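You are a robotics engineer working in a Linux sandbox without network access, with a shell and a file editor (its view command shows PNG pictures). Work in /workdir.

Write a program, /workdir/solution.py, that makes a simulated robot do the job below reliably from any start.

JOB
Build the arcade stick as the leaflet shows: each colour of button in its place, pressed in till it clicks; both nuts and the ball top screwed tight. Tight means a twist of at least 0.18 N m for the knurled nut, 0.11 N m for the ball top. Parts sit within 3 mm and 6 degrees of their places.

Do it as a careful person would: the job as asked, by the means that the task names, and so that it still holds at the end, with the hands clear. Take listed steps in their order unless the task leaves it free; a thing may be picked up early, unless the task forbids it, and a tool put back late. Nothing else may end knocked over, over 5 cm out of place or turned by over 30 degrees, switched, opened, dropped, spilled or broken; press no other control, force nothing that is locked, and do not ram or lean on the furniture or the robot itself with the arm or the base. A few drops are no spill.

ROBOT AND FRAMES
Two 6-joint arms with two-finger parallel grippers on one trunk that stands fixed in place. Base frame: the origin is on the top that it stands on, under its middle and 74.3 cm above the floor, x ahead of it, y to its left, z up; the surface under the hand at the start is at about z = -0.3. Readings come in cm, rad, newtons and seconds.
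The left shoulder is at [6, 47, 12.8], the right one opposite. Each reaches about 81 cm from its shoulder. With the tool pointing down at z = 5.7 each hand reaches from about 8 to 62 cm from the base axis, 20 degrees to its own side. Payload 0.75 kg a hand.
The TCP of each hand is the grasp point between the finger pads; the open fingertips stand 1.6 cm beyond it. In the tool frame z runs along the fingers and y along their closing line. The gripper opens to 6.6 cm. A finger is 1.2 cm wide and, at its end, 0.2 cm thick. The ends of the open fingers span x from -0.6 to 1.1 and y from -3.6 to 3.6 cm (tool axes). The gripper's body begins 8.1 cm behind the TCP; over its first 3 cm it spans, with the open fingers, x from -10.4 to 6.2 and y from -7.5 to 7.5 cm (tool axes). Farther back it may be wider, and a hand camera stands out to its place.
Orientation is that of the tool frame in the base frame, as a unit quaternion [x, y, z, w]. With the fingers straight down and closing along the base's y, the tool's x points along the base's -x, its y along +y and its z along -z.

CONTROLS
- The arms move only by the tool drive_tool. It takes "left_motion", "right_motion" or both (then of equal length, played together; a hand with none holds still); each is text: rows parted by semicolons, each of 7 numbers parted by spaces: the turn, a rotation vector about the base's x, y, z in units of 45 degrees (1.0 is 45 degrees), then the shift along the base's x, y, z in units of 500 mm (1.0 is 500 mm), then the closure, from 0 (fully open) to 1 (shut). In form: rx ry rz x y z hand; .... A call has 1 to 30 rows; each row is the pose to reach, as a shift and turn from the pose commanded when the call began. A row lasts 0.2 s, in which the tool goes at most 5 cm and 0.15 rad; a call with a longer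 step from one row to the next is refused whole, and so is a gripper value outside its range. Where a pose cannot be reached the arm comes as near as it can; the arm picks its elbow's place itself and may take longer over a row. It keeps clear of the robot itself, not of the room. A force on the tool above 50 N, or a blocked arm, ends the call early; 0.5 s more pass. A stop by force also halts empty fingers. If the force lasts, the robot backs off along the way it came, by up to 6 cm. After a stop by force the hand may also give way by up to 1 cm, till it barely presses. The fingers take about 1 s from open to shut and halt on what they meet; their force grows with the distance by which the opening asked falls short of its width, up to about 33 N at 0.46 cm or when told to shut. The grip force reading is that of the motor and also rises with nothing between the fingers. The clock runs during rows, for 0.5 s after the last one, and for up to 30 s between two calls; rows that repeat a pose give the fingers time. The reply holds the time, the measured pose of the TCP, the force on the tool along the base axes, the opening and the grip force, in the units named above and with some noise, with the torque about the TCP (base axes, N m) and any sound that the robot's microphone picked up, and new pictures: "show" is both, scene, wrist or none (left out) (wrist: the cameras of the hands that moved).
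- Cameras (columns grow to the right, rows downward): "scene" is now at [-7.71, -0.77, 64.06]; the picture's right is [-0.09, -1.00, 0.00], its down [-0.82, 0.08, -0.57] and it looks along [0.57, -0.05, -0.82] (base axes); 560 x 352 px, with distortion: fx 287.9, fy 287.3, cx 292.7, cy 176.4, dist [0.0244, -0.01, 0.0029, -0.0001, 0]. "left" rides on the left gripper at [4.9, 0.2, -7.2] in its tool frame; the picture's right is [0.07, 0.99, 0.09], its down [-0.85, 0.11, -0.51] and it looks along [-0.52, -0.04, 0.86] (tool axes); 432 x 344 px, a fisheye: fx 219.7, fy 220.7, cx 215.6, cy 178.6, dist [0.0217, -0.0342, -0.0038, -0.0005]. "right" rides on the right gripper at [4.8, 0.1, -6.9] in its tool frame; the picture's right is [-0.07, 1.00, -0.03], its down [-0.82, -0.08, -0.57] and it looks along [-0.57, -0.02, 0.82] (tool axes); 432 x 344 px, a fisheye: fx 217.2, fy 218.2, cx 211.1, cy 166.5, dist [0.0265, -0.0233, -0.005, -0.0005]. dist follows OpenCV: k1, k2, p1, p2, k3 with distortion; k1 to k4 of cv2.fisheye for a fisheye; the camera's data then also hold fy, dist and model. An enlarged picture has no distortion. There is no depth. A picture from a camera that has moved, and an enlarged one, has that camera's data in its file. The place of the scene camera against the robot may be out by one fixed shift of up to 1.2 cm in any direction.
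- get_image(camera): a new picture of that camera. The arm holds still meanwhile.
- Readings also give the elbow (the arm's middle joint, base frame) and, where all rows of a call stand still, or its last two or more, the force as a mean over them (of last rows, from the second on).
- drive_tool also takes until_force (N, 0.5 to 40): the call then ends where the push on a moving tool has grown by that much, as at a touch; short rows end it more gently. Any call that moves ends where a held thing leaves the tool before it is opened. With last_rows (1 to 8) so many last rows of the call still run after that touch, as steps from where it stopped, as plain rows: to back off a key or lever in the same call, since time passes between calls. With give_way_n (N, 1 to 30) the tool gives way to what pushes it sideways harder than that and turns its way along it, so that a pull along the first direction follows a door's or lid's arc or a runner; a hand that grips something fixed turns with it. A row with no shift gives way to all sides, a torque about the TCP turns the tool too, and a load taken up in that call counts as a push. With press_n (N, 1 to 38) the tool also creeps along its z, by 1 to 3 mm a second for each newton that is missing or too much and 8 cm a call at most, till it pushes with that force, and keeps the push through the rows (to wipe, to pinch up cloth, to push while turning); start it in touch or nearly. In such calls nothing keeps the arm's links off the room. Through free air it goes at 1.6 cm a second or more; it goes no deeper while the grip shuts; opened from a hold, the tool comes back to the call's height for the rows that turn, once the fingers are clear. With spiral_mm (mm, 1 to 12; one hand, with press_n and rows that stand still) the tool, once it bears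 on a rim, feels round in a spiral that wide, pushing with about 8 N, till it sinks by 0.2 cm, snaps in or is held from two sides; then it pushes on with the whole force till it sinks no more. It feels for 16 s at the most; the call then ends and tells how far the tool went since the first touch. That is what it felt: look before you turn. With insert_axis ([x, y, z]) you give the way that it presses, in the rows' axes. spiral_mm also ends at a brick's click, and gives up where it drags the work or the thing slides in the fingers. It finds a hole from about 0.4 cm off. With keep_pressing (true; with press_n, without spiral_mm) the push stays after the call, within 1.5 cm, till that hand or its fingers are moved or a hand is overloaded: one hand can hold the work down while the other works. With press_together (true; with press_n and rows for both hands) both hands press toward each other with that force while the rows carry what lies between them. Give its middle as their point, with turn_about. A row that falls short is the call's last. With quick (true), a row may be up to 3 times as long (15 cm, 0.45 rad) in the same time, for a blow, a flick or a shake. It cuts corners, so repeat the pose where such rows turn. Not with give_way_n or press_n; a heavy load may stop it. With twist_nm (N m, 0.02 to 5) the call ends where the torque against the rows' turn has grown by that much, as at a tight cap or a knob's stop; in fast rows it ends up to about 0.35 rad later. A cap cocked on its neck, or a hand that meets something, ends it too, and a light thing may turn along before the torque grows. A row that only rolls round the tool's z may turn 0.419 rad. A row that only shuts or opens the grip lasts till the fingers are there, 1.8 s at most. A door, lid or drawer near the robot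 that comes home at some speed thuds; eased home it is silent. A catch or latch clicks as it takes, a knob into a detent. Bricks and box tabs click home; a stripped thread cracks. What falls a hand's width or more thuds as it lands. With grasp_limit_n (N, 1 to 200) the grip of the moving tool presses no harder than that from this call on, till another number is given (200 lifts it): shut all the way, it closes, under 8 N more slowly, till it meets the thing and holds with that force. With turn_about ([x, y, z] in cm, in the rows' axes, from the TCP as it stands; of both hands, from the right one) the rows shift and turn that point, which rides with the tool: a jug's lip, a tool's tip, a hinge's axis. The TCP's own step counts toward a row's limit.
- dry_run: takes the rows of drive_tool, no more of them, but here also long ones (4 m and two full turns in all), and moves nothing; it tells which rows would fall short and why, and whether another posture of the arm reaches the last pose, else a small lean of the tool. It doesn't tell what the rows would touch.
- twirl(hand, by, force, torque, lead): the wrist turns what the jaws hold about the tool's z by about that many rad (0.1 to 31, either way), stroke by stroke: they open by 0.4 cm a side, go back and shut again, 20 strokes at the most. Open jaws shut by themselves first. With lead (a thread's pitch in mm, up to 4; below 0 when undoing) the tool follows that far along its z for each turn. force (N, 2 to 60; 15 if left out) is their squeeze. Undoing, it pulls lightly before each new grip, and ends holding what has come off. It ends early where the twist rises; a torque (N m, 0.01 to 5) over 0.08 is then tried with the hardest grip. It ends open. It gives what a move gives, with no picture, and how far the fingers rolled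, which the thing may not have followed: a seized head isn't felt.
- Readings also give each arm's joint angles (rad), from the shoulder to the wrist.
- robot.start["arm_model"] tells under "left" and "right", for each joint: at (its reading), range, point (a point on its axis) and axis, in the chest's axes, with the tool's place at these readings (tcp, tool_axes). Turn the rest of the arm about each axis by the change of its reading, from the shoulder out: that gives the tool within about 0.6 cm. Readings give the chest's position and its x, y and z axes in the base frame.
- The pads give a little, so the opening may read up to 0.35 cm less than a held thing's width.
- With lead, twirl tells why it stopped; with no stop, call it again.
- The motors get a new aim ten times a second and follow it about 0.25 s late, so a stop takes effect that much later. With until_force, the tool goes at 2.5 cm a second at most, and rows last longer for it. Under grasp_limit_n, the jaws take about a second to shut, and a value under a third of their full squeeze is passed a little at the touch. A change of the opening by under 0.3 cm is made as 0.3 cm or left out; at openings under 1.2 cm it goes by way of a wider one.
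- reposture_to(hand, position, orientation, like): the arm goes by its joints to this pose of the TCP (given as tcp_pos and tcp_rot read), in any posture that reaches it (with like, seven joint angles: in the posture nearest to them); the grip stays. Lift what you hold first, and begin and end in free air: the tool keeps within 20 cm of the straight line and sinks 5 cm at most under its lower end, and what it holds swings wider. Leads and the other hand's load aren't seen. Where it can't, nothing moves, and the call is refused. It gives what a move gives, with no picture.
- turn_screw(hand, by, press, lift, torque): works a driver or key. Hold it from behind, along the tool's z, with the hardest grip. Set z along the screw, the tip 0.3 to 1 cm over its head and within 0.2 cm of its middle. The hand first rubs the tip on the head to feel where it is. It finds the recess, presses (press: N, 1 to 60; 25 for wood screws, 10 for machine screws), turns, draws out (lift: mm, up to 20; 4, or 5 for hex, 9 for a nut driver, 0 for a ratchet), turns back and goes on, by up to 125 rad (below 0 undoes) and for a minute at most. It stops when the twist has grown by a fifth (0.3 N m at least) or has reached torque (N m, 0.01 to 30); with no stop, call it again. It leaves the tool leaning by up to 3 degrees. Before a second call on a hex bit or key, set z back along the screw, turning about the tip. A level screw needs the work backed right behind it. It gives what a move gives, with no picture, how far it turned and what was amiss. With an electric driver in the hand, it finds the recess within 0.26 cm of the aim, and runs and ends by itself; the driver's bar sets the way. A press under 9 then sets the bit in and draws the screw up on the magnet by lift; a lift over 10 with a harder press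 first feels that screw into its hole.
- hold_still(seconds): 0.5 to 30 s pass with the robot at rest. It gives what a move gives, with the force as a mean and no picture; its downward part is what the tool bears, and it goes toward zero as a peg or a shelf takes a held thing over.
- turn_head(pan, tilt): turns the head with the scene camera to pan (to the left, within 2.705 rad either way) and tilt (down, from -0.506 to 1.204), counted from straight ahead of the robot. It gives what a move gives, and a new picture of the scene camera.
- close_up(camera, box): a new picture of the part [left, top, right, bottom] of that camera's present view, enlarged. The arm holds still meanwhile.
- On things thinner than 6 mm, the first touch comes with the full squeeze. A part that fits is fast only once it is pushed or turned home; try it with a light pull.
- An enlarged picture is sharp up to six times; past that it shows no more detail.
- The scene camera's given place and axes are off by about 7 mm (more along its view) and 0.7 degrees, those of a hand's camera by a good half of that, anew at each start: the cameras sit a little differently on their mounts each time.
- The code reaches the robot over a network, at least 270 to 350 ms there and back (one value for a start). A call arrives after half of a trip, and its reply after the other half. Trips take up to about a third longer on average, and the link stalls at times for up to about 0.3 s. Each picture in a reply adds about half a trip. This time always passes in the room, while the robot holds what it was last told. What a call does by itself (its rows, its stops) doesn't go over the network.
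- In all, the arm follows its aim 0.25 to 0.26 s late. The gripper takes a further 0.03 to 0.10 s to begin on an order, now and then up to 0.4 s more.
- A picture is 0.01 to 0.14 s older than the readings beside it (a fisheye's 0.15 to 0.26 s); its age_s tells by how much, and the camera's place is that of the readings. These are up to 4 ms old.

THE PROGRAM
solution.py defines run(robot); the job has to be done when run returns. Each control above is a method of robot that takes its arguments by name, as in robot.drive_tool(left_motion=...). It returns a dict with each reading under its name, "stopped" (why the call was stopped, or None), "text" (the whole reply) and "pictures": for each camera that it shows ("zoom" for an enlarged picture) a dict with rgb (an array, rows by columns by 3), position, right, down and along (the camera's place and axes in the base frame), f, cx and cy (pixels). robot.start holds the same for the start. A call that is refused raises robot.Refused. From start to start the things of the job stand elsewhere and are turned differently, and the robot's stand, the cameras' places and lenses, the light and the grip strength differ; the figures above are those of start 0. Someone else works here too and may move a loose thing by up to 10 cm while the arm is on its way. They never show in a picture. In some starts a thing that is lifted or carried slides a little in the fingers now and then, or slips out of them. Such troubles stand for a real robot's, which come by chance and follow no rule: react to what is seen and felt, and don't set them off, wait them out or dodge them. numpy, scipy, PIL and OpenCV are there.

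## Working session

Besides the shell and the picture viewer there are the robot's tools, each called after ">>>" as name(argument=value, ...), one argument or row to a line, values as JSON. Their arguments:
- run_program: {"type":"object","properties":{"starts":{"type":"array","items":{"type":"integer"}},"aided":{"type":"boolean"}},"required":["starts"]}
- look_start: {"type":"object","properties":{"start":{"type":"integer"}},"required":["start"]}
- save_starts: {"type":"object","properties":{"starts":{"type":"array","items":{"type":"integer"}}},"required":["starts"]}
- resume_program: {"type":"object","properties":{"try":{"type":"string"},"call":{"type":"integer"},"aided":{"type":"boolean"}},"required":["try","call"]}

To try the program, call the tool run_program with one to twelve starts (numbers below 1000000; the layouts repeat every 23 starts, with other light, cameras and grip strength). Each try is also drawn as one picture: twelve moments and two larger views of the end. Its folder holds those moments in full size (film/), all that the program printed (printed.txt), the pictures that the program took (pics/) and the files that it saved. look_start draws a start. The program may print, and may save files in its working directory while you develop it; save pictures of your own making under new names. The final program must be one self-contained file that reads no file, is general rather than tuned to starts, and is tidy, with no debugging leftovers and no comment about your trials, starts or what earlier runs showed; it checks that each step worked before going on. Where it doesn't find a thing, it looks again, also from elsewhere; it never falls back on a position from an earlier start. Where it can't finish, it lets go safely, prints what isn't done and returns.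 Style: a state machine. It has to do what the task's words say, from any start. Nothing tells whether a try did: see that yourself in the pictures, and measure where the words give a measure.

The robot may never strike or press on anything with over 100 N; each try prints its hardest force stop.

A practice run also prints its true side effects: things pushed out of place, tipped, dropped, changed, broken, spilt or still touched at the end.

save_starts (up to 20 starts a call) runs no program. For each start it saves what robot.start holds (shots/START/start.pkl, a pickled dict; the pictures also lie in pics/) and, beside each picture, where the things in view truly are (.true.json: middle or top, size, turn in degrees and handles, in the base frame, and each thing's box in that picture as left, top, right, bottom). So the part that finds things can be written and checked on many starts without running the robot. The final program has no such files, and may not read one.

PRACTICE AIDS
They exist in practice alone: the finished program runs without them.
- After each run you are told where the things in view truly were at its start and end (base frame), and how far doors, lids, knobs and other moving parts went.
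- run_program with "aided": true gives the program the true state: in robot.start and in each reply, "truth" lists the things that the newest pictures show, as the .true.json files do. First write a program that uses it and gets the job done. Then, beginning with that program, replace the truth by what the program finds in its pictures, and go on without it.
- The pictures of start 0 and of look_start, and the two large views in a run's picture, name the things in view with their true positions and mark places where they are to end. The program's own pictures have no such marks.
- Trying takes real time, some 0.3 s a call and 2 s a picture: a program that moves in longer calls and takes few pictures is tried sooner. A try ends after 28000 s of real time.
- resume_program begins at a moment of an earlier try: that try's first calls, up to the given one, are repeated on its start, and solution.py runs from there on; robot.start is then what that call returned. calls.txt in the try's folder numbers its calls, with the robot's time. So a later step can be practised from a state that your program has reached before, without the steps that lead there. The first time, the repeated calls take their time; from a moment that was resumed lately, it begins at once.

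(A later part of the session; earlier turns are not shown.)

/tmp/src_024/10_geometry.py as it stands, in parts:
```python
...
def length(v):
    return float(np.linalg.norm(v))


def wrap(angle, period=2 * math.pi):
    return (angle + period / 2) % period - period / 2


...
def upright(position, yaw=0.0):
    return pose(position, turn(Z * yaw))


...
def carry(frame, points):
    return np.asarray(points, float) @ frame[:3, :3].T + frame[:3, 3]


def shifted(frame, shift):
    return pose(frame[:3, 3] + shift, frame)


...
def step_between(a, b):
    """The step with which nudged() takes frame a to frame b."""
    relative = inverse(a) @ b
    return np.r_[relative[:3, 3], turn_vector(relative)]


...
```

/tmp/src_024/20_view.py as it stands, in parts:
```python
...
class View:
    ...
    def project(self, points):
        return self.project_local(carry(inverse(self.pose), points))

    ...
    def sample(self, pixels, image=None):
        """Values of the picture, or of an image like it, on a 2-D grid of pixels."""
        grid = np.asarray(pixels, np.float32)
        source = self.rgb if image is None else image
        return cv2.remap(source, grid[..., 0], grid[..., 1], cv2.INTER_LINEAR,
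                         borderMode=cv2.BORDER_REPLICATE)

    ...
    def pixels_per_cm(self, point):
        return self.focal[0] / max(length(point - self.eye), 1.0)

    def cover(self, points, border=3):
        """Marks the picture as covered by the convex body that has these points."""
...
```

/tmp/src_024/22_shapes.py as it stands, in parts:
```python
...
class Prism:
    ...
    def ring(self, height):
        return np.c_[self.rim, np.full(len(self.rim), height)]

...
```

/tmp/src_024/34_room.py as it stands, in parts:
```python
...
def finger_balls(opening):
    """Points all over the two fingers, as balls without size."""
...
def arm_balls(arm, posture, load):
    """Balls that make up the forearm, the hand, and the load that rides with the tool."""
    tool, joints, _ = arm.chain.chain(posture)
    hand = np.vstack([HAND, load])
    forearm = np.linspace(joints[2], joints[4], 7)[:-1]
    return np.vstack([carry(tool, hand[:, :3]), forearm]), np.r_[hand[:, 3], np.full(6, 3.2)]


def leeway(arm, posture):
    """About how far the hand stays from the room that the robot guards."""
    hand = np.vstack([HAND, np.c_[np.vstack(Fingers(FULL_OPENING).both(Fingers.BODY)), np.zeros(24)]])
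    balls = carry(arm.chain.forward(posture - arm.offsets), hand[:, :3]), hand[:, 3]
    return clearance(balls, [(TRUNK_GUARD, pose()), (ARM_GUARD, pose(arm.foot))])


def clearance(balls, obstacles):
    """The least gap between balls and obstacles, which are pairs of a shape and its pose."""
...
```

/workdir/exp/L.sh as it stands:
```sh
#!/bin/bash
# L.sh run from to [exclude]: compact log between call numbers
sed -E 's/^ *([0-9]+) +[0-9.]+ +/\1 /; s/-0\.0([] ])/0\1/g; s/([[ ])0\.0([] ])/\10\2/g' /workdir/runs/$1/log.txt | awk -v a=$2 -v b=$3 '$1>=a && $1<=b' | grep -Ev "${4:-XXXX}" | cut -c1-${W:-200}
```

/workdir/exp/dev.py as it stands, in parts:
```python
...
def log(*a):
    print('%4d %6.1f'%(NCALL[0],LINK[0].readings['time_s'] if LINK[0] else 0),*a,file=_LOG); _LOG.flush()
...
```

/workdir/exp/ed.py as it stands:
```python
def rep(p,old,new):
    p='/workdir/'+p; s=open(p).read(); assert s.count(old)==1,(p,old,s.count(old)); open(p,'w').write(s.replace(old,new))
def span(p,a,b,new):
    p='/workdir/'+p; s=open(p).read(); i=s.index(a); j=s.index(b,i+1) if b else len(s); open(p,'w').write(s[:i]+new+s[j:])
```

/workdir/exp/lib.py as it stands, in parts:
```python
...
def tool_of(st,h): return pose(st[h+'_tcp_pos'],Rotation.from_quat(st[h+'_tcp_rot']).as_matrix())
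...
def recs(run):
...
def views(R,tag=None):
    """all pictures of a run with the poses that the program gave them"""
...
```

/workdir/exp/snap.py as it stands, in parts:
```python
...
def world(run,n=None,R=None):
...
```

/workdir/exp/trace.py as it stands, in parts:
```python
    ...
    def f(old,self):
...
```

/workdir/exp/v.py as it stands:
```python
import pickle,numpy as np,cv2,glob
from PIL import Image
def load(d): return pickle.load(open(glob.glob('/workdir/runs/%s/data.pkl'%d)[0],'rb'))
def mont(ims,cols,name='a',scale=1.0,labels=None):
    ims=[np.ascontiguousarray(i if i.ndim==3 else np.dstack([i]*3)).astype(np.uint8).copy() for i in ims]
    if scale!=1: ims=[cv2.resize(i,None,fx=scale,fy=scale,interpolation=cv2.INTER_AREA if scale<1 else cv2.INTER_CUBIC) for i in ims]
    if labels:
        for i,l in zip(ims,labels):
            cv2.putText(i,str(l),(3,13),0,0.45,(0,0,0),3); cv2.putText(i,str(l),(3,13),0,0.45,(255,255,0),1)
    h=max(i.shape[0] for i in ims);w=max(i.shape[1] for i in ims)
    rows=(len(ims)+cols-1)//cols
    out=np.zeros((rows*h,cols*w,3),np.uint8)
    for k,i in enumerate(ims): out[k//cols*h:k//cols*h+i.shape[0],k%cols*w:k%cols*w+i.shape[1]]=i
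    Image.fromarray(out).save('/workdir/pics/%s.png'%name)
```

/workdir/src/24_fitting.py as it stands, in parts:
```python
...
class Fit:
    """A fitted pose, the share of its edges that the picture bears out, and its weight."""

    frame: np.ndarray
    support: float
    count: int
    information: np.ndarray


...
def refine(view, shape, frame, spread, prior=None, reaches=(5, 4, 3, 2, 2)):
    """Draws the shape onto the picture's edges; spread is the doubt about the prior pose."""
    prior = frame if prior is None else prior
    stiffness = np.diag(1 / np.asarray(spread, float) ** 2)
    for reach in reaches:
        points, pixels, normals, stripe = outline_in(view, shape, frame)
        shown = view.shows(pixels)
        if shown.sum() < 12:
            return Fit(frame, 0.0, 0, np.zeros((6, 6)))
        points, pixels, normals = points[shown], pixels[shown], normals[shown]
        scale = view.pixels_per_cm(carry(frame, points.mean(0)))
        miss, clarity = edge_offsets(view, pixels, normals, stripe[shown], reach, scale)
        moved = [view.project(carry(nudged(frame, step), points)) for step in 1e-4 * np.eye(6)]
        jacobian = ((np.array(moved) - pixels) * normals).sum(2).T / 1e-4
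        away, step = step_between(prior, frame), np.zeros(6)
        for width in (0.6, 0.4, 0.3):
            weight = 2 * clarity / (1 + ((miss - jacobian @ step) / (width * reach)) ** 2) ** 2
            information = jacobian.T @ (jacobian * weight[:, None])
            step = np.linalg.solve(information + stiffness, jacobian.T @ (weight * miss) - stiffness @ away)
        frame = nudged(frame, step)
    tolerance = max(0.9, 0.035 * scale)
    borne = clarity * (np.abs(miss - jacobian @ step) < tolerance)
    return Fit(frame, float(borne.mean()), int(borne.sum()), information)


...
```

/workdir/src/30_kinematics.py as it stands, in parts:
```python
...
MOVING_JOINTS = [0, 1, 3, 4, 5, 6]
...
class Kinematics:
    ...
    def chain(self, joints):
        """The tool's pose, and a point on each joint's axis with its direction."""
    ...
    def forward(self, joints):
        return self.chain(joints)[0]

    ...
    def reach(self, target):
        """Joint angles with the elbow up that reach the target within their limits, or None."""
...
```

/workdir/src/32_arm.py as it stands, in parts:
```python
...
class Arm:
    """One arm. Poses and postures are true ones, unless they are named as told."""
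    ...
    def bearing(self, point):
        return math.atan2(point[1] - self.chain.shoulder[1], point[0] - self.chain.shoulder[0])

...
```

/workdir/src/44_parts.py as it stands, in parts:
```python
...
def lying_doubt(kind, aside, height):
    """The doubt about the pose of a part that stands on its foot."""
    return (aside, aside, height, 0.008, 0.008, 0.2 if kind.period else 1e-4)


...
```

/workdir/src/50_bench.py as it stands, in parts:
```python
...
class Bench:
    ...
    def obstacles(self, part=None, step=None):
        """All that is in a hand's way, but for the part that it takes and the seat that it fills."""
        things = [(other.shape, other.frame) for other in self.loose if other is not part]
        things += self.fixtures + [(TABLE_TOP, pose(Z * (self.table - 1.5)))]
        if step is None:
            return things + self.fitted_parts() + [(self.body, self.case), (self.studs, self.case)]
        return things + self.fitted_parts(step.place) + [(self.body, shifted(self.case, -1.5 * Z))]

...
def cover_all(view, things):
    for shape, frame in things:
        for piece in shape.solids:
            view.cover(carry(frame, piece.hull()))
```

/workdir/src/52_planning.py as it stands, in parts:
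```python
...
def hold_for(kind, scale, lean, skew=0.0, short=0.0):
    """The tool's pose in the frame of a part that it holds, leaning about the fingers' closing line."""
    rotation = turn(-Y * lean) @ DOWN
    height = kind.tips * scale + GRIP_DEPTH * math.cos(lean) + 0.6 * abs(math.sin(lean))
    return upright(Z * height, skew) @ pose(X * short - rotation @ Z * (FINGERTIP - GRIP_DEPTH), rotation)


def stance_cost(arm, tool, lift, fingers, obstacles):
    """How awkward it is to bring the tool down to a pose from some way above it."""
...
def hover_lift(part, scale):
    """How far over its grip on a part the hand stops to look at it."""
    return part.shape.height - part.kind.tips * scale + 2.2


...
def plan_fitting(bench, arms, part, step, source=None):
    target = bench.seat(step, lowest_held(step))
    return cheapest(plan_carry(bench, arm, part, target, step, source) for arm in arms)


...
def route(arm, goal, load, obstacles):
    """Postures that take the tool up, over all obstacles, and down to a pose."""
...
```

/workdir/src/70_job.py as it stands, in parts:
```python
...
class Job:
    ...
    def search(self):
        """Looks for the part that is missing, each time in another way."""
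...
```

View /workdir/pics/a.png

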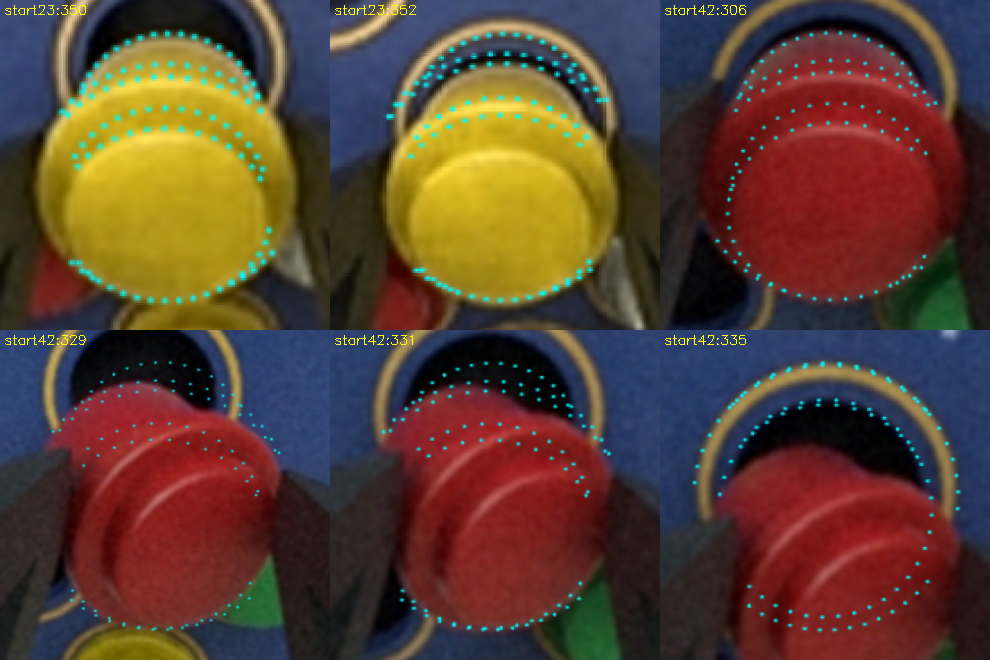

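```bash
cd /workdir/exp && cat > _t.py <<'EOF'
from lib import *
R=recs('028_start42'); C={r['n']:r for r in R if r['kind']=='call'}
T0=tool_of(C[306]['st'],'left')
for n in range(306,318):
    s=C[n]['st']; print(n,C[n]['control'][:5],'%.1f'%s['time_s'],step_between(T0,tool_of(s,'left'))*[10,10,10,57,57,57],s['left_gripper_width'],s['left_grip_force'],T0[:3,:3].T@s['left_ft_force'])
V={v.r['n']:v for v in views([r for r in R if r['n'] in(306,317,320,323)])}
mont([cv2.resize(V[n].rgb.astype('u1'),(330,330)) for n in(306,317,323)],3,'a')
EOF
python3 _t.py
```

```text
306 close 605.6 [0. 0. 0. 0. 0. 0.] 3.08 32.8 [-1.78  0.35 -4.34]
307 drive 608.0 [-1.39  0.19  1.25 -0.27 -0.38  0.  ] 3.08 33.1 [ 3.68 -0.77 -1.53]
308 drive 609.6 [ 0.76  0.42  2.29 -0.3   0.48  0.01] 3.08 33.0 [ 3.35  0.33 -1.2 ]
309 drive 611.3 [-0.31  0.44  2.22 -0.47  0.06  0.01] 3.08 32.9 [-2.88 -0.5   0.08]
310 drive 612.9 [ 0.04  0.3   6.41 -0.41  0.52  0.01] 3.08 33.3 [ 3.18  0.62 -1.59]
311 drive 614.6 [-0.58 -0.07  8.82 -0.41  0.52  0.12] 3.08 32.3 [ 3.05  1.13 -2.58]
312 drive 616.3 [ 0.1   0.04 12.51 -0.5   0.92  0.12] 3.08 33.4 [ 8.36  0.8  -0.95]
313 drive 618.2 [ 0.17  0.11 12.61 -0.17  0.19  0.22] 3.08 33.3 [-12.29   0.04  -1.21]
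314 drive 620.1 [ 0.19  3.86 12.57 -0.15 -0.07  0.11] 4.03 0.0 [-10.2    1.79  -1.75]
315 drive 622.3 [ 0.2   3.39 -6.25 -0.2   0.44  0.01] 4.09 0.1 [0.17 0.59 6.41]
316 drive 624.1 [-0.02  3.46 -6.44 -0.19  0.44  0.22] 6.59 0.1 [ 0.2  -0.53  5.69]
317 close 624.1 [-0.02  3.46 -6.44 -0.19  0.44  0.22] 6.59 0.1 [ 0.2  -0.53  5.69]
```

View /workdir/pics/a.png

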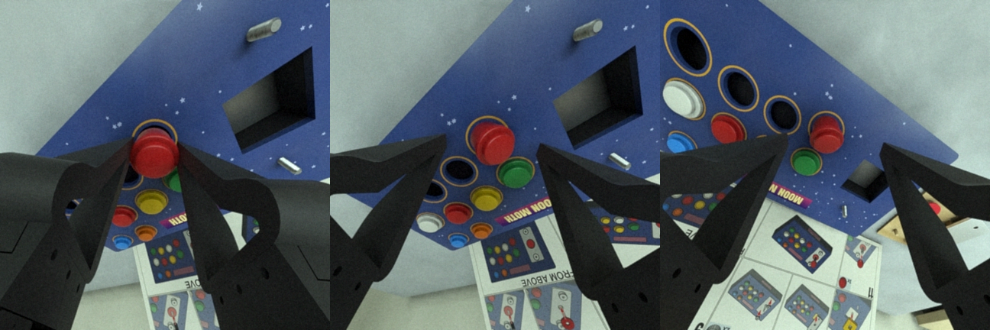

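```bash
cd /workdir; cat src/34_room.py; W=330 exp/L.sh 028_start33 338 388 "case |settle|push|trim|sink|sight|held" | sed 's/left hand out of reach, approached as far as the arm can//' | cut -c1-250 | awk '/dry_run/{n++; if(n>1) next} {print}' | head -16; W=400 exp/L.sh 028_start32 660 675 "case |settle|push|trim|sink|sight|held|dry_run" | cut -c1-260;  W=300 exp/L.sh 028_start37 322 350 "case |settle|push|trim|sink|sight|held" | sed -E 's/(search [0-9]+).*(larg-yel[^;]*).*/\1 \2/' | cut -c1-100; grep -c "held thing left" runs/0{19,22,24,25}*/printed.txt | grep -v ":0"; grep -h "held thing left" runs/0{19,22,24,25}*/printed.txt | cut -c1-50
```

```text
# --------------------------------------------------------------------------
# Keeping clear of things
# --------------------------------------------------------------------------


def grid(xs, ys, zs, radius):
    return np.array([(*point, radius) for point in itertools.product(xs, ys, zs)], float)


# Balls (x, y, z, radius) in the tool frame: the rail, the body, the bracket and the camera.
HAND = np.vstack([grid((-1.0, 2.0), (-6.2, -3.1, 0, 3.1, 6.2), (-9.4,), 1.6),
                  grid((0.3,), (0,), (-12.5, -16.0, -20.0), 3.8),
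                  grid((-8.6,), (-1, 1), (-11.5, -13.5), 2.4),
                  grid((-5.0,), (0,), (-13.5,), 2.4),
                  grid((5.4,), (0,), (-7.8,), 1.4)])
TRUNK = [(Shape(Prism(5.4, -1.0, 3.5)), np.eye(4)),
         (Shape(Prism((2.2, 1.7), 0.0, 45.0, corner=0.5)), pose(rotation=turn(-0.2 * Y)))]
ARM_BASE = Shape(Prism(10.0, -1.0, 1.0), Prism(7.5, -1.0, 8.5), Prism(6.0, 0.0, 17.0))
# The room about the trunk and about an arm's foot that the robot keeps its hands out of, give or take GUARD_DOUBT.
TRUNK_GUARD = Shape(Prism((4.1, 5.3), -9.0, 5.8, at=(1.0, 0.0)), Prism(2.2, 0.0, 30.0, at=(-1.0, 0.0)))
ARM_GUARD = Shape(Prism((11.6, 10.1), -9.0, 7.7, corner=9.6, at=(-0.4, 0.0)), Prism(5.2, 0.0, 37.0))
GUARD_DOUBT = 1.3


def finger_balls(opening):
    """Points all over the two fingers, as balls without size."""
    tip, root, back = Fingers.BODY.reshape(3, 4, 3)
    layers = np.array([tip + (root - tip) * share for share in (0, 0.15, 0.3, 0.5, 0.75, 1)] + [back])
    points = np.vstack([*layers, (layers[:, 2] + layers[:, 3]) / 2])
    points = np.vstack(Fingers(opening).both(points))
    return np.c_[points, np.zeros(len(points))]


def arm_balls(arm, posture, load):
    """Balls that make up the forearm, the hand, and the load that rides with the tool."""
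    tool, joints, _ = arm.chain.chain(posture)
    hand = np.vstack([HAND, load])
    forearm = np.linspace(joints[2], joints[4], 7)[:-1]
    return np.vstack([carry(tool, hand[:, :3]), forearm]), np.r_[hand[:, 3], np.full(6, 3.2)]


def leeway(arm, posture):
    """About how far the hand stays from the room that the robot guards."""
    hand = np.vstack([HAND, np.c_[np.vstack(Fingers(FULL_OPENING).both(Fingers.BODY)), np.zeros(24)]])
    balls = carry(arm.chain.forward(posture - arm.offsets), hand[:, :3]), hand[:, 3]
    return clearance(balls, [(TRUNK_GUARD, pose()), (ARM_GUARD, pose(arm.foot))])


def clearance(balls, obstacles):
    """The least gap between balls and obstacles, which are pairs of a shape and its pose."""
    points, radii = balls
    least = 5.0
    for shape, frame in obstacles:
        local = carry(inverse(frame), points)
        near = (np.linalg.norm(local[:, :2], axis=1) - radii < shape.radius + least) \
            & (local[:, 2] - radii < shape.height + least)
        if near.any():
            least = min(least, float((shape.distance(local[near]) - radii[near]).min()))
    return least
339 >> drive_tool ['heard: snap']
340 STEP yellow large button left cost 4.3 lean -0.00 RELAY r 44 41
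343 hover 0.72 [0.3 3.8 2.6 0.1 -0.3 0]
353 STEP yellow large button right cost 0.3 lean -0.00  r 53 44
358 hover 0.79 [0.9 -0.2 -2.7 -0.3 0.9 0]
373 release miss [-0.6 0.8 0] z -0.90
377 CHECK 0.29 panel z 5.40 TRUE [-1.4 0.1] z [3.2, 6.4] tilt 0
380 >> drive_tool ['heard: snap']
381 STEP green large button right cost 12.0 lean -0.38  r 14 40
382 >> drive_tool ["stopped in row 19 (right hand): the arm was blocked (arm near the robot's body); the commanded pose is now the measured one"]
382 SETBACK grasp a move was stopped: stopped in row 19 (right hand): the arm was blocked (arm near the robot's body); the commanded pose is now the measured one
385 >> dry_run ["right hand would fall short: row 11, 12, 13, 14, 15, 16, 17 (row 11: the arm would meet the robot's body; short by 0.7 cm and 0.052 rad; no clear posture reaches the last pose from here)"]
385 STEP green large button right cost 13.5 lean 0.38  r 14 40
386 >> drive_tool ["stopped in row 27 (right hand): the arm was blocked (arm near the robot's body); the commanded pose is now the measured one"]
386 SETBACK grasp a move was stopped: stopped in row 27 (right hand): the arm was blocked (arm near the robot's body); the commanded pose is now the measured one
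388 STEP green large button right cost 16.0 lean -0.38  r 14 40
660 roll 0.04 got 0.045  M 0.43 lead 26 at [0.7 -0.1 8.8] w 2.38 g 33
664 CHECK -0.31 panel z 4.54 TRUE [0.2 0.9] z [5.0, 6.4] tilt 0
664 STEP knurled nut left cost 4.3 lean 0.08  r 16 52
667 >> drive_tool ["left hand out of reach, approached as far as the arm can: row 19 (row 19: the arm would meet the robot's body; short by 0.3 cm and 0 rad)"]
668 hover 0.82 [0.3 3.1 -3.9 0.1 0 0]
669 >> drive_tool ["left hand out of reach, approached as far as the arm can: row 1 (row 1: the arm would meet the robot's body; short by 0.4 cm and 0 rad)"]
669 SETBACK grasp something is in the hand's way
323 >> drive_tool ['heard: snap']
324 STEP yellow large button right cost 0.5 lean -0.00  r 31 45
326 hover None
326 SETBACK grasp the yellow large button is not where it was
332 search 13 larg-yel 77 (12,-16)
332 STEP yellow large button right cost 0.5 lean -0.00  r 31 45
334 hover None
334 SETBACK grasp the yellow large button is not where it was
339 search 13 larg-yel 72 (12,-16)
339 STEP yellow large button right cost 0.5 lean -0.00  r 31 45
341 hover None
341 SETBACK grasp the yellow large button is not where it was
346 search 13 larg-yel 74 (12,-16)
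346 STEP yellow large button right cost 0.6 lean -0.00  r 31 45
348 hover 0.64 [-5.2 0.2 3.3 -0.5 -0.1 -31.9]
runs/019_start0/printed.txt:2
runs/022_start4/printed.txt:1
runs/024_start7/printed.txt:1
runs/025_start13/printed.txt:1
runs/025_start18/printed.txt:1
GRASP: a move was stopped: stopped in row 7 (left 
GRASP: a move was stopped: stopped in row 6 (right
SCREW: a move was stopped: stopped in row 4 (left 
GRASP: a move was stopped: stopped in row 6 (left 
SCREW: a move was stopped: stopped in row 3 (left 
SCREW: a move was stopped: stopped in row 4 (left 
```

```bash
cd /workdir/exp && cat > _t.py <<'EOF'
from lib import *
R=recs('028_start33'); C={r['n']:r for r in R if r['kind']=='call'}
class L: pass
l=L(); l.readings=R[0]['start']; arm=Arm(l,'right'); S=[r for r in R if r['kind']=='snap' and r['n']==381][0]; arm.offsets=S['arms'][1][0]
print([ (p[1],p[2][:3,3]) for p in S['loose'] if p[1]=='green'],arm.chain.limits.T)
for n in (380,382,383,386,389):
    s=C[n]['st']; q=np.array(s['right_joint angles'])[MOVING_JOINTS]; print(n,s['right_tcp_pos'],q,s['right_ft_force'],'leeway %.1f'%leeway(arm,q+arm.offsets),s['right_gripper_width'])
A=[v for v in views([r for r in R if r['n']>380])]; print([v.r['n'] for v in A])
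R=recs('028_start37'); V={v.r['n']:v for v in views([r for r in R if r['n'] in(326,334,348)])}
mont([cv2.resize(v.rgb.astype('u1'),(330,330)) for v in(V[326],V[334],*A[:1])],3,'a')
EOF
python3 _t.py; ls ../runs/028_start33/film
```

```text
[('green', array([  3.17, -33.1 ,  -0.36]))] [[-3.05 -1.82  0.03 -3.05 -1.83 -3.05]
 [ 3.05  1.22  3.11  3.05  2.2   3.05]]
380 [38.08, -17.38, 7.88] [ 0.75  0.36  1.58 -0.02  1.22 -0.03] [2.9, 3.6, 9.6] leeway 5.0 0.0
382 [3.77, -32.01, 10.47] [ 1.98 -0.39  2.44 -0.2   1.42 -0.47] [2.6, -7.3, -1.3] leeway 2.0 6.61
383 [3.78, -31.91, 10.42] [ 1.98 -0.38  2.43 -0.2   1.42 -0.47] [2.0, -7.2, -1.3] leeway 2.1 4.51
386 [3.4, -33.03, 10.29] [ 2.04 -0.41  2.46 -0.2   1.43  2.44] [0.9, 0.0, -3.8] leeway 1.3 6.61
389 [3.36, -33.03, 10.46] [ 2.05 -0.41  2.46 -0.21  1.44 -0.17] [0.0, 1.5, -1.6] leeway 1.4 6.61
[418]
00_0s.png
01_41s.png
02_85s.png
03_120s.png
04_155s.png
05_217s.png
06_272s.png
07_376s.png
08_524s.png
09_651s.png
10_769s.png
11_884s.png
```

View /workdir/pics/a.png

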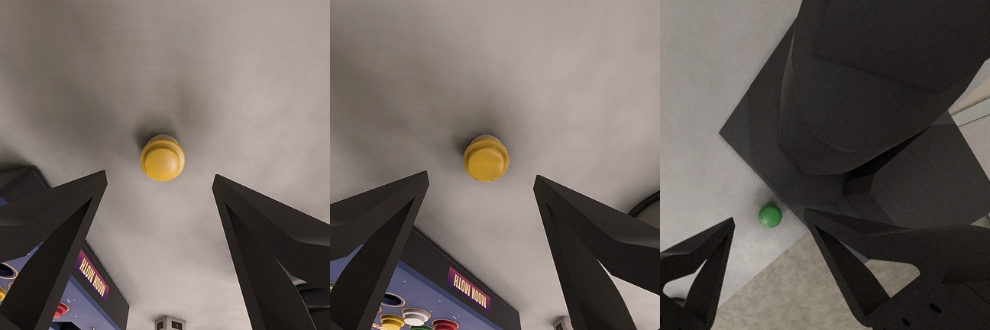

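```bash
cd /workdir/exp && cat > _t.py <<'EOF'
from lib import *
import collections
R=recs('028_start33')
for r in R:
    if r['n']>379 and r['kind']=='call':
        s=r['st']; T=tool_of(s,'right'); 
        if r['control']=='dry_run': print('d',end=''); continue
        if s['right_gripper_width']>6: print('',r['n'],T[:3,3].round(1),T[:3,2].round(2),'%.0f'%s['time_s'],np.array(s['right_joint angles'])[[0,1,3,6]])
H=collections.defaultdict(list)
for d in sorted(glob.glob('../runs/02[58]_*')):
    run=d.split('/')[-1]; R=recs(run); F={r['n']:r['frame'] for r in R if r['kind']=='fit' and r['what']=='hover'}; seen=set()
    for l in open(d+'/log.txt'):
        if ' STEP ' in l: w=l.split(); name=w[3]+w[4][0]; side=re.search('left|right',l)[0]
        if ' hover 0' in l or ' hover 1' in l:
            n=int(l.split()[0])
            if (name,side) in seen or name[:3] in('joy','mou','knu','sha'): continue
            seen.add((name,side)); v=views([r for r in R if r['n']==n])[0]
            sm=cv2.GaussianBlur(v.rgb,(0,0),.8); px=sm[v.clear>0]; b=px.max(1); pl=(px.min(1)>.65*b)&(b>.5*np.percentile(b,90)); white=np.median(px[pl],axis=0)+1
            h={'squ':.7,'dus':.3}.get(name[:3],2.6); P=v.project(carry(F[n],np.array([[math.cos(a),math.sin(a),0] for a in range(19)])*(1.3 if h<1 else .8)+Z*h))
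            c=cv2.cvtColor((v.sample(P[None])/white).astype('f4'),cv2.COLOR_RGB2HSV)[0]; c[:,0]=wrap(c[:,0]-120,360)+120; H[name].append(np.median(c,0))
for k,v in H.items(): print(k,len(v),np.min(v,0),np.median(v,0),np.max(v,0))
EOF
python3 _t.py; sed -n 380,386p ../runs/028_start33/calls.txt | cut -c1-200; grep -n "paints_of\|COLOURS" ../src/*.py
```

```text
 382 [  3.8 -32.   10.5] [ 0.31 -0.2  -0.93] 764 [ 1.98 -0.39  2.44 -0.47]
d 386 [  3.4 -33.   10.3] [ 0.32 -0.2  -0.92] 775 [ 2.04 -0.41  2.46  2.44]
 389 [  3.4 -33.   10.5] [ 0.33 -0.2  -0.92] 786 [ 2.05 -0.41  2.46 -0.17]
ddddddddd 401 [  3.5 -33.   10.3] [ 0.32 -0.2  -0.92] 802 [ 2.04 -0.41  2.46  2.6 ]
 404 [  3.4 -33.1  10.4] [ 0.33 -0.19 -0.92] 813 [ 2.04 -0.42  2.46 -0.15]
 407 [  3.4 -33.2  10.5] [ 0.32 -0.2  -0.93] 824 [ 2.04 -0.42  2.46  2.31]
 410 [  3.4 -33.   10.4] [ 0.32 -0.2  -0.93] 836 [ 2.04 -0.41  2.46 -0.24]
 413 [  3.4 -33.1  10.4] [ 0.32 -0.2  -0.93] 847 [ 2.04 -0.41  2.46  2.38]
 416 [  3.3 -33.2  10.2] [ 0.32 -0.2  -0.93] 859 [ 2.05 -0.41  2.47 -0.4 ]
 417 [  3.3 -33.1  10.1] [ 0.32 -0.2  -0.93] 860 [ 2.05 -0.41  2.47 -0.4 ]
 418 [  3.3 -33.1  10.1] [ 0.32 -0.2  -0.93] 860 [ 2.05 -0.41  2.47 -0.4 ]
dddddddddddddddddddoranges 24 [18.13  0.66  1.02] [24.02  0.83  1.34] [27.83  0.92  1.57]
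blues 24 [206.32   0.64   0.79] [210.56   0.71   1.2 ] [214.09   0.76   1.6 ]
greenl 24 [121.82   0.42   0.55] [129.2    0.58   0.69] [134.61   0.67   0.92]
yellowl 28 [43.41  0.55  0.92] [47.02  0.85  1.23] [53.31  0.93  1.7 ]
redl 27 [-10.29   0.63   0.63] [-1.39  0.78  1.03] [7.62 0.85 1.56]
whitel 25 [20.67  0.03  0.83] [43.92  0.06  1.2 ] [57.48  0.1   1.68]
squareg 19 [44.15  0.71  0.83] [47.64  0.84  1.17] [51.5   0.9   1.61]
dustw 17 [-8.9   0.7   0.74] [-1.65  0.79  0.98] [5.58 0.86 1.07]
ballt 20 [-8.92  0.68  0.67] [-1.15  0.75  0.95] [7.07 0.83 1.29]
380 756.3 s drive_tool
381 758.4 s drive_tool
382 763.8 s drive_tool
383 765.5 s drive_tool
384 767.9 s drive_tool
385 769.0 s dry_run
386 775.3 s drive_tool
../src/44_parts.py:7:COLOURS = {"red": (-25, 13, 0.42), "orange": (13, 43, 0.48), "yellow": (43, 80, 0.34),
../src/44_parts.py:30:def paints_of(rgb, white):
../src/44_parts.py:36:    for name, (low, high, least) in COLOURS.items():
../src/44_parts.py:47:    return paints_of(smooth, np.median(pixels[plain] if plain.any() else pixels, axis=0) + 1)
```

```bash
cd /workdir && python3 -c "
from PIL import Image
a=Image.open('runs/028_start33/film/10_769s.png'); print(a.size); a.thumbnail((900,700)); a.save('pics/a.png')"; sed -i 's/"orange": (13, 43, 0.48), "yellow": (43, 80, 0.34)/"orange": (13, 36, 0.48), "yellow": (36, 80, 0.34)/' src/44_parts.py; cat exp/mkresume.py | cut -c1-250; cat exp/snap.py | cut -c1-250 | head -30
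```

```text
(640, 400)
"""mkresume.py run call -> exp/resume.py (append last in the build)"""
import sys,pickle,base64,zlib,numpy as np
from lib import recs
run,n=sys.argv[1],int(sys.argv[2]); R=recs(run); S=[r for r in R if r['kind']=='snap' and r['n']==n][-1]
st=[r for r in R if r['kind']=='start0']
st=st[0]['start'] if st else pickle.load(open('/workdir/shots/%s/start.pkl'%run.split('start')[1],'rb'))
for p in st['pictures'].values(): p['rgb']=np.zeros_like(p['rgb'])
blob=base64.b64encode(zlib.compress(pickle.dumps((st,S)))).decode()
open('/workdir/exp/resume.py','w').write('''import base64,zlib
def restore(robot):
    st,S=pickle.loads(zlib.decompress(base64.b64decode(%r))); now=robot.start; robot.start=st; j=Job(robot); j.link.readings.update(now); LINK[0]=j.link; JOB[0]=j
    for a,v in zip(j.arms,S['arms']): a.offsets,a.mount_error,a.slack,a.closure=v
    j.head.shift,j.head.twist=S['head']; b=j.bench=Bench(j.arms,S['case'],S['scale']); b.table=S['table']; b.fixtures.append((SHEET.scaled(S['sheet'][0]),S['sheet'][1]))
    K={k.name:k for k in KINDS}; b.loose=[Part(K[k],p,b.shapes[K[k]],f,m) for k,p,f,m in S['loose']]
    def step(k,p,place):
        s=[s for s in steps_for(['x']*10) if s.kind.name==k and s.place==place][0]; s.paint=p; return s
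    j.steps=[step(*s) for s in S['steps']]
    b.fitted=[step(*s) for s in S['fitted']]
    j.head.turn(0,1.0); rec('start0',start=st); rec('cal',fix=np.eye(4),case=b.case,scale=b.scale)
    return j
def run(robot):
    try:
        j=restore(robot); j.find_case=lambda: State.CHOOSE
        experiment(j) if 'experiment' in globals() else j.run()
    except Exception: log('CRASH',traceback.format_exc()[-600:]); print('CRASH')
'''%blob)
from lib import *
class FakeLink:
    def __init__(s,st): s.readings=dict(st); s.clicks=0
def world(run,n=None,R=None):
    R=R or recs(run); S=[r for r in R if r['kind']=='snap' and (n is None or r['n']<=n)]
    st=[r for r in R if r['kind']=='start0'][0]['start']; link=FakeLink(st); arms=[Arm(link,s) for s in('left','right')]
    if not S: return arms,None,None,R
    S=S[-1]
    for a,v in zip(arms,S['arms']): a.offsets,a.mount_error,a.slack,a.closure=v
    b=Bench(arms,S['case'],S['scale']); b.table=S['table']; b.fixtures.append((SHEET.scaled(S['sheet'][0]),S['sheet'][1]))
    K={k.name:k for k in KINDS}; b.loose=[Part(K[k],p,b.shapes[K[k]],f,m) for k,p,f,m in S['loose']]
    def step(k,p,place):
        s=[s for s in steps_for(['x']*10) if s.kind.name==k and s.place==place][0]; s.paint=p; return s
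    b.fitted=[step(*s) for s in S['fitted']]
    return arms,b,[step(*s) for s in S['steps']],R
```

View /workdir/pics/a.png

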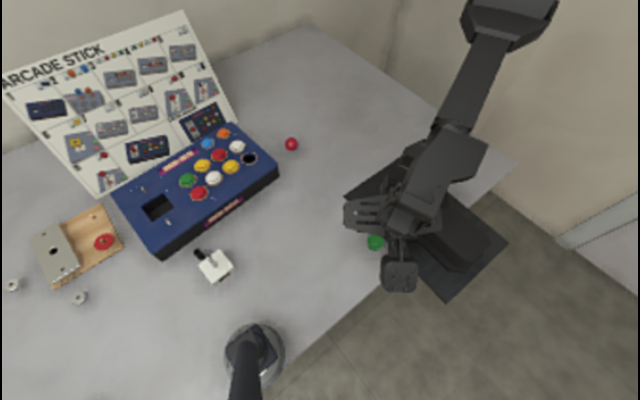

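```bash
cd /workdir/exp && cat > _t.py <<'EOF'
from snap import *
arms,b,steps,R=world('028_start33',381); C={r['n']:r for r in R if r['kind']=='call'}; arm=arms[1]; arm.link.readings.update(C[381]['st']); Arm.admits=lambda *a:True
part=[p for p in b.loose if p.paint=='green'][0]; print(arm.offsets)
plan=plan_fitting(b,arms,part,steps[0]); goal=shifted(plan.source@plan.hold,Z*hover_lift(part,b.scale))
P=route(arm,goal,finger_balls(6.6),b.obstacles())
for i,q in list(enumerate(P))[12:]: print(i+1,arm.chain.forward(q-arm.offsets)[:3,3],q-arm.offsets,'%.1f'%leeway(arm,q))
for lean in(0,-.16,-.26,-.38,-.52):
    hold=hold_for(part.kind,b.scale,lean); o=[]
    for y in(-.8,-.4,0,.4,.8):
        t=upright(part.spot,arm.bearing(part.spot)+y)@hold; q=arm.chain.reach(t)
        o.append('x' if q is None else '%.1f/%.1f/%.1f'%(leeway(arm,q),clearance(arm_balls(arm,q,finger_balls(5)),b.obstacles(part)),stance_cost(arm,t,4,finger_balls(5),b.obstacles(part))))
    print(lean,o)
EOF
python3 _t.py;  W=400 ./L.sh 028_start33 414 420 "dry_run" | cut -c1-260
```

```text
[-0.   -0.   -0.    0.02 -0.01  0.03]
13 [  6.17 -25.02  11.48] [ 1.7  -0.21  2.22 -0.15  1.39 -0.36] 5.0
14 [  4.95 -27.05  11.25] [ 1.79 -0.26  2.28 -0.17  1.4  -0.39] 5.0
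15 [  4.09 -29.1   10.96] [ 1.87 -0.31  2.34 -0.18  1.41 -0.42] 4.9
16 [  3.55 -31.13  10.61] [ 1.96 -0.36  2.4  -0.19  1.42 -0.45] 2.9
17 [  3.34 -33.09  10.2 ] [ 2.04 -0.41  2.47 -0.2   1.43 -0.48] 1.3
18 [  3.34 -33.09  10.2 ] [ 2.04 -0.41  2.47 -0.2   1.43 -0.48] 1.3
19 [  3.34 -33.09   8.94] [ 2.04 -0.38  2.49 -0.21  1.37 -0.47] 0.2
20 [  3.34 -33.09   7.62] [ 2.04 -0.35  2.52 -0.21  1.31 -0.46] 0.2
21 [  3.34 -33.1    7.06] [ 2.04 -0.34  2.53 -0.21  1.29 -0.46] 0.2
22 [  3.34 -33.1    6.83] [ 2.04 -0.33  2.54 -0.21  1.28 -0.45] 0.2
23 [  3.34 -33.1    6.74] [ 2.04 -0.33  2.54 -0.21  1.27 -0.45] 0.2
24 [  3.34 -33.1    6.7 ] [ 2.04 -0.33  2.54 -0.21  1.27 -0.45] 0.2
25 [  3.34 -33.1    6.7 ] [ 2.04 -0.33  2.54 -0.21  1.27 -0.45] 0.2
0 ['-0.8/-0.2/inf', '-0.3/-0.2/inf', '0.1/-0.2/inf', '-0.8/-0.2/inf', '-0.8/0.1/inf']
-0.16 ['-0.2/-0.2/inf', '0.5/-0.2/inf', '1.0/-0.2/inf', '-0.2/-0.2/inf', '-0.2/0.1/11.8']
-0.26 ['0.0/-0.1/inf', '1.1/-0.1/inf', '1.6/-0.1/inf', '0.1/-0.1/inf', '0.1/0.1/9.7']
-0.38 ['0.2/-0.1/inf', '1.8/-0.1/inf', '2.1/-0.1/inf', '0.5/-0.1/inf', '0.2/0.1/8.9']
-0.52 ['0.5/-0.1/inf', '1.8/-0.1/inf', '2.0/-0.1/inf', '0.9/-0.1/inf', '0.2/0.1/8.6']
415 STEP green large button right cost 28.0 lean -0.38  r 14 40
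416 >> drive_tool ["right hand out of reach, approached as far as the arm can: row 25 (row 25: the arm would meet the robot's body; short by 0.1 cm and 0.087 rad)"]
418 hover 0.84 [2.5 2.2 -1.5 0 0.1 0]
419 >> drive_tool ["right hand out of reach, approached as far as the arm can: row 1 (row 1: the arm would meet the robot's body; short by 0.5 cm and 0.017 rad)"]
419 SETBACK grasp something is in the hand's way
```

```bash
cd /workdir/exp && cat > _t.py <<'EOF'
from snap import *
arms,b,steps,R=world('028_start33',381); arm=arms[1]
part=[p for p in b.loose if p.paint=='green'][0]
t=upright(part.spot,arm.bearing(part.spot))@hold_for(part.kind,b.scale,-.38); q=arm.chain.reach(t)
for o in b.obstacles(part):
    c=clearance(arm_balls(arm,q,finger_balls(5)),[o])
    if c<2: print(c,o[1][:3,3],o[0].radius)
for d in sorted(glob.glob('../runs/02[58]_*')):
    R=recs(d.split('/')[-1]); S=[r for r in R if r['kind']=='snap'][0]; T=R[0]['start']['truth']
    print(d[-10:],[(k[:5],int(100*m),f[:2,3].round().tolist()) for k,p,f,m in S['loose'] if 'button' not in k and not any(t['name']==k and length((t['centre']-f[:3,3])[:2])<3 for t in T)],sum('button' in x[0] for x in S['loose']),'min true',min(int(100*m) for k,p,f,m in S['loose'] if any(t['name'][-4:]==k[-4:] and length((t['centre']-f[:3,3])[:2])<3 for t in T)))
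EOF
python3 _t.py | sed "s/\.0//g; s/'//g"
```

```text
-0.12702467614074123 [ -1.3  -27.67   1.7 ] 7.6192789007809605
025_start0 [(mount, 61, [-6, 39])] 10 min true 62
25_start12 [(mount, 65, [-5, 38]), (mount, 46, [-4, 12])] 10 min true 64
25_start13 [] 10 min true 73
25_start14 [(mount, 64, [-5, 38]), (mount, 58, [-5, 58]), (mount, 48, [-5, -30]), (mount, 47, [-1, -60])] 10 min true 68
25_start15 [(mount, 45, [-5, 40])] 10 min true 65
25_start16 [(mount, 48, [-5, -29]), (mount, 45, [-5, 39])] 10 min true 62
25_start17 [(mount, 58, [-7, 39]), (mount, 46, [-3, 62])] 10 min true 65
25_start18 [(mount, 61, [-6, 39])] 10 min true 68
25_start19 [(mount, 59, [2, 62]), (mount, 47, [-4, 38])] 10 min true 69
025_start3 [(mount, 60, [-6, 39]), (mount, 46, [-4, 29]), (mount, 45, [-3, 12])] 10 min true 67
025_start6 [(mount, 71, [-6, 39])] 10 min true 53
025_start8 [(ball , 84, [12, -1]), (mount, 56, [0, 58]), (mount, 56, [44, 12]), (joyst, 52, [35, 23]), (mount, 47, [-2, 28]), (mount, 45, [-5, -28])] 9 min true 55
28_start23 [(joyst, 47, [13, 38]), (mount, 47, [-4, 60]), (mount, 46, [-3, -13])] 10 min true 64
28_start24 [(mount, 45, [-5, 39])] 10 min true 77
28_start25 [(mount, 50, [-6, 39]), (mount, 50, [2, 63]), (mount, 46, [-1, 12]), (mount, 46, [1, 30]), (mount, 46, [-3, -13])] 10 min true 63
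28_start26 [(mount, 60, [-5, 39]), (mount, 50, [2, -58]), (mount, 47, [-3, 11]), (shaft, 47, [-4, -34]), (mount, 46, [-4, 29]), (mount, 45, [33, 40])] 10 min true 76
28_start27 [(mount, 47, [-5, 40])] 10 min true 66
28_start28 [(mount, 66, [-5, 38]), (mount, 45, [0, -62]), (mount, 45, [36, 22])] 10 min true 78
28_start30 [(mount, 58, [-3, 38])] 9 min true 73
28_start32 [] 10 min true 67
28_start33 [(mount, 50, [-1, -28]), (mount, 46, [-6, 38]), (mount, 45, [-0, -62])] 10 min true 66
28_start35 [(mount, 66, [-5, 38]), (mount, 45, [-0, -12]), (mount, 45, [-6, 29])] 10 min true 59
28_start37 [(mount, 65, [-6, 38]), (mount, 59, [-4, 58]), (mount, 49, [-1, -59])] 10 min true 63
28_start42 [(mount, 56, [2, 62]), (mount, 49, [-5, 38]), (mount, 47, [-2, 30])] 10 min true 51
```

```bash
cd /workdir/exp && cat > _e.py <<'EOF'
from ed import *
rep('src/24_fitting.py','''    """A fitted pose, the share of its edges that the picture bears out, and its weight."""

    frame: np.ndarray
    support: float
    count: int
''','''    """A fitted pose, and how well the picture bears it out."""

    frame: np.ndarray
    support: float  # the share of its edge points that lie on edges of the picture
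    least_support: float  # the same among the edges of the slant that fares worst
    count: int
''')
rep('src/24_fitting.py','Fit(frame, 0.0, 0,','Fit(frame, 0.0, 0.0, 0,')
rep('src/24_fitting.py','''    return Fit(frame, float(borne.mean()), int(borne.sum()), information)''','''    slants = np.cos(np.arctan2(*normals.T) - np.arange(6)[:, None] * math.pi / 6) ** 4 + 1e-6
    least = (slants @ borne / slants.sum(1)).min()
    return Fit(frame, float(borne.mean()), float(least), int(borne.sum()), information)''')
EOF
python3 _e.py; cat > g44.py <<'EOF'
"""survey parts: ratio least_support/support for true and false finds"""
from snap import *
import collections
O=collections.defaultdict(list)
for d in sorted(glob.glob('../runs/02[58]_*')):
    run=d.split('/')[-1]; R=recs(run); n0=[r['n'] for r in R if r['kind']=='snap'][0]; arms,b,steps,_=world(run,n0,R); T=R[0]['start']['truth']
    SV={r['n']:r['pose'] for r in R if r['kind']=='sview'}; V=[v for v in views([r for r in R if r['tag']=='survey' and r['n'] in SV and r.get('control')!='turn_head'])]
    for v in V: v.pose=SV[v.r['n']]
    for p in b.loose:
        v=min(V,key=lambda v:length(v.project(p.middle)-[v.width/2,v.height/2])/v.pixels_per_cm(p.middle)+20/v.pixels_per_cm(p.middle))
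        cover_all(v,b.fixtures+[(b.studs,b.case)]); v.cover(carry(b.case,b.body.pieces[0].ring(0)))
        f=refine(v,p.shape,p.frame,lying_doubt(p.kind,1,.3),reaches=(2,2)); true='button' in p.kind.name or any(t['name']==p.kind.name and length((t['centre']-p.spot)[:2])<3 for t in T)
        O[p.kind.name,true].append((p.merit,p.merit*f.least_support/max(f.support,.01)))
for k,v in sorted(O.items()): print(k,len(v),*np.percentile(v,[0,10,50,90,100],axis=0).T)
EOF
python3 g44.py
```

```text
('ball top', False) 1 [0.84 0.84 0.84 0.84 0.84] [0.79 0.79 0.79 0.79 0.79]
('ball top', True) 24 [0.81 0.88 0.94 0.97 1.  ] [0.69 0.73 0.85 0.95 1.  ]
('dust washer', True) 24 [0.85 0.88 0.9  0.93 0.94] [0.8  0.84 0.88 0.91 0.92]
('joystick unit', False) 2 [0.48 0.48 0.5  0.52 0.52] [0.4  0.41 0.44 0.48 0.49]
('joystick unit', True) 24 [0.51 0.77 0.88 0.94 0.94] [0.32 0.71 0.84 0.92 0.93]
('knurled nut', True) 47 [0.54 0.64 0.72 0.85 0.9 ] [0.48 0.56 0.64 0.77 0.86]
('large button', True) 190 [0.56 0.71 0.81 0.87 0.93] [0.49 0.64 0.72 0.81 0.87]
('mounting plate', False) 53 [0.45 0.45 0.48 0.64 0.72] [0.05 0.07 0.19 0.4  0.52]
('mounting plate', True) 24 [0.8  0.85 0.97 1.   1.  ] [0.54 0.75 0.94 0.99 1.  ]
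('shaft sleeve', False) 1 [0.48 0.48 0.48 0.48 0.48] [0.18 0.18 0.18 0.18 0.18]
('shaft sleeve', True) 24 [0.9  0.94 0.96 0.97 0.99] [0.78 0.89 0.92 0.96 0.96]
('small button', True) 48 [0.68 0.75 0.81 0.89 0.92] [0.6  0.66 0.75 0.83 0.89]
('square gate', True) 24 [0.87 0.87 0.96 1.   1.  ] [0.73 0.74 0.94 1.   1.  ]
```

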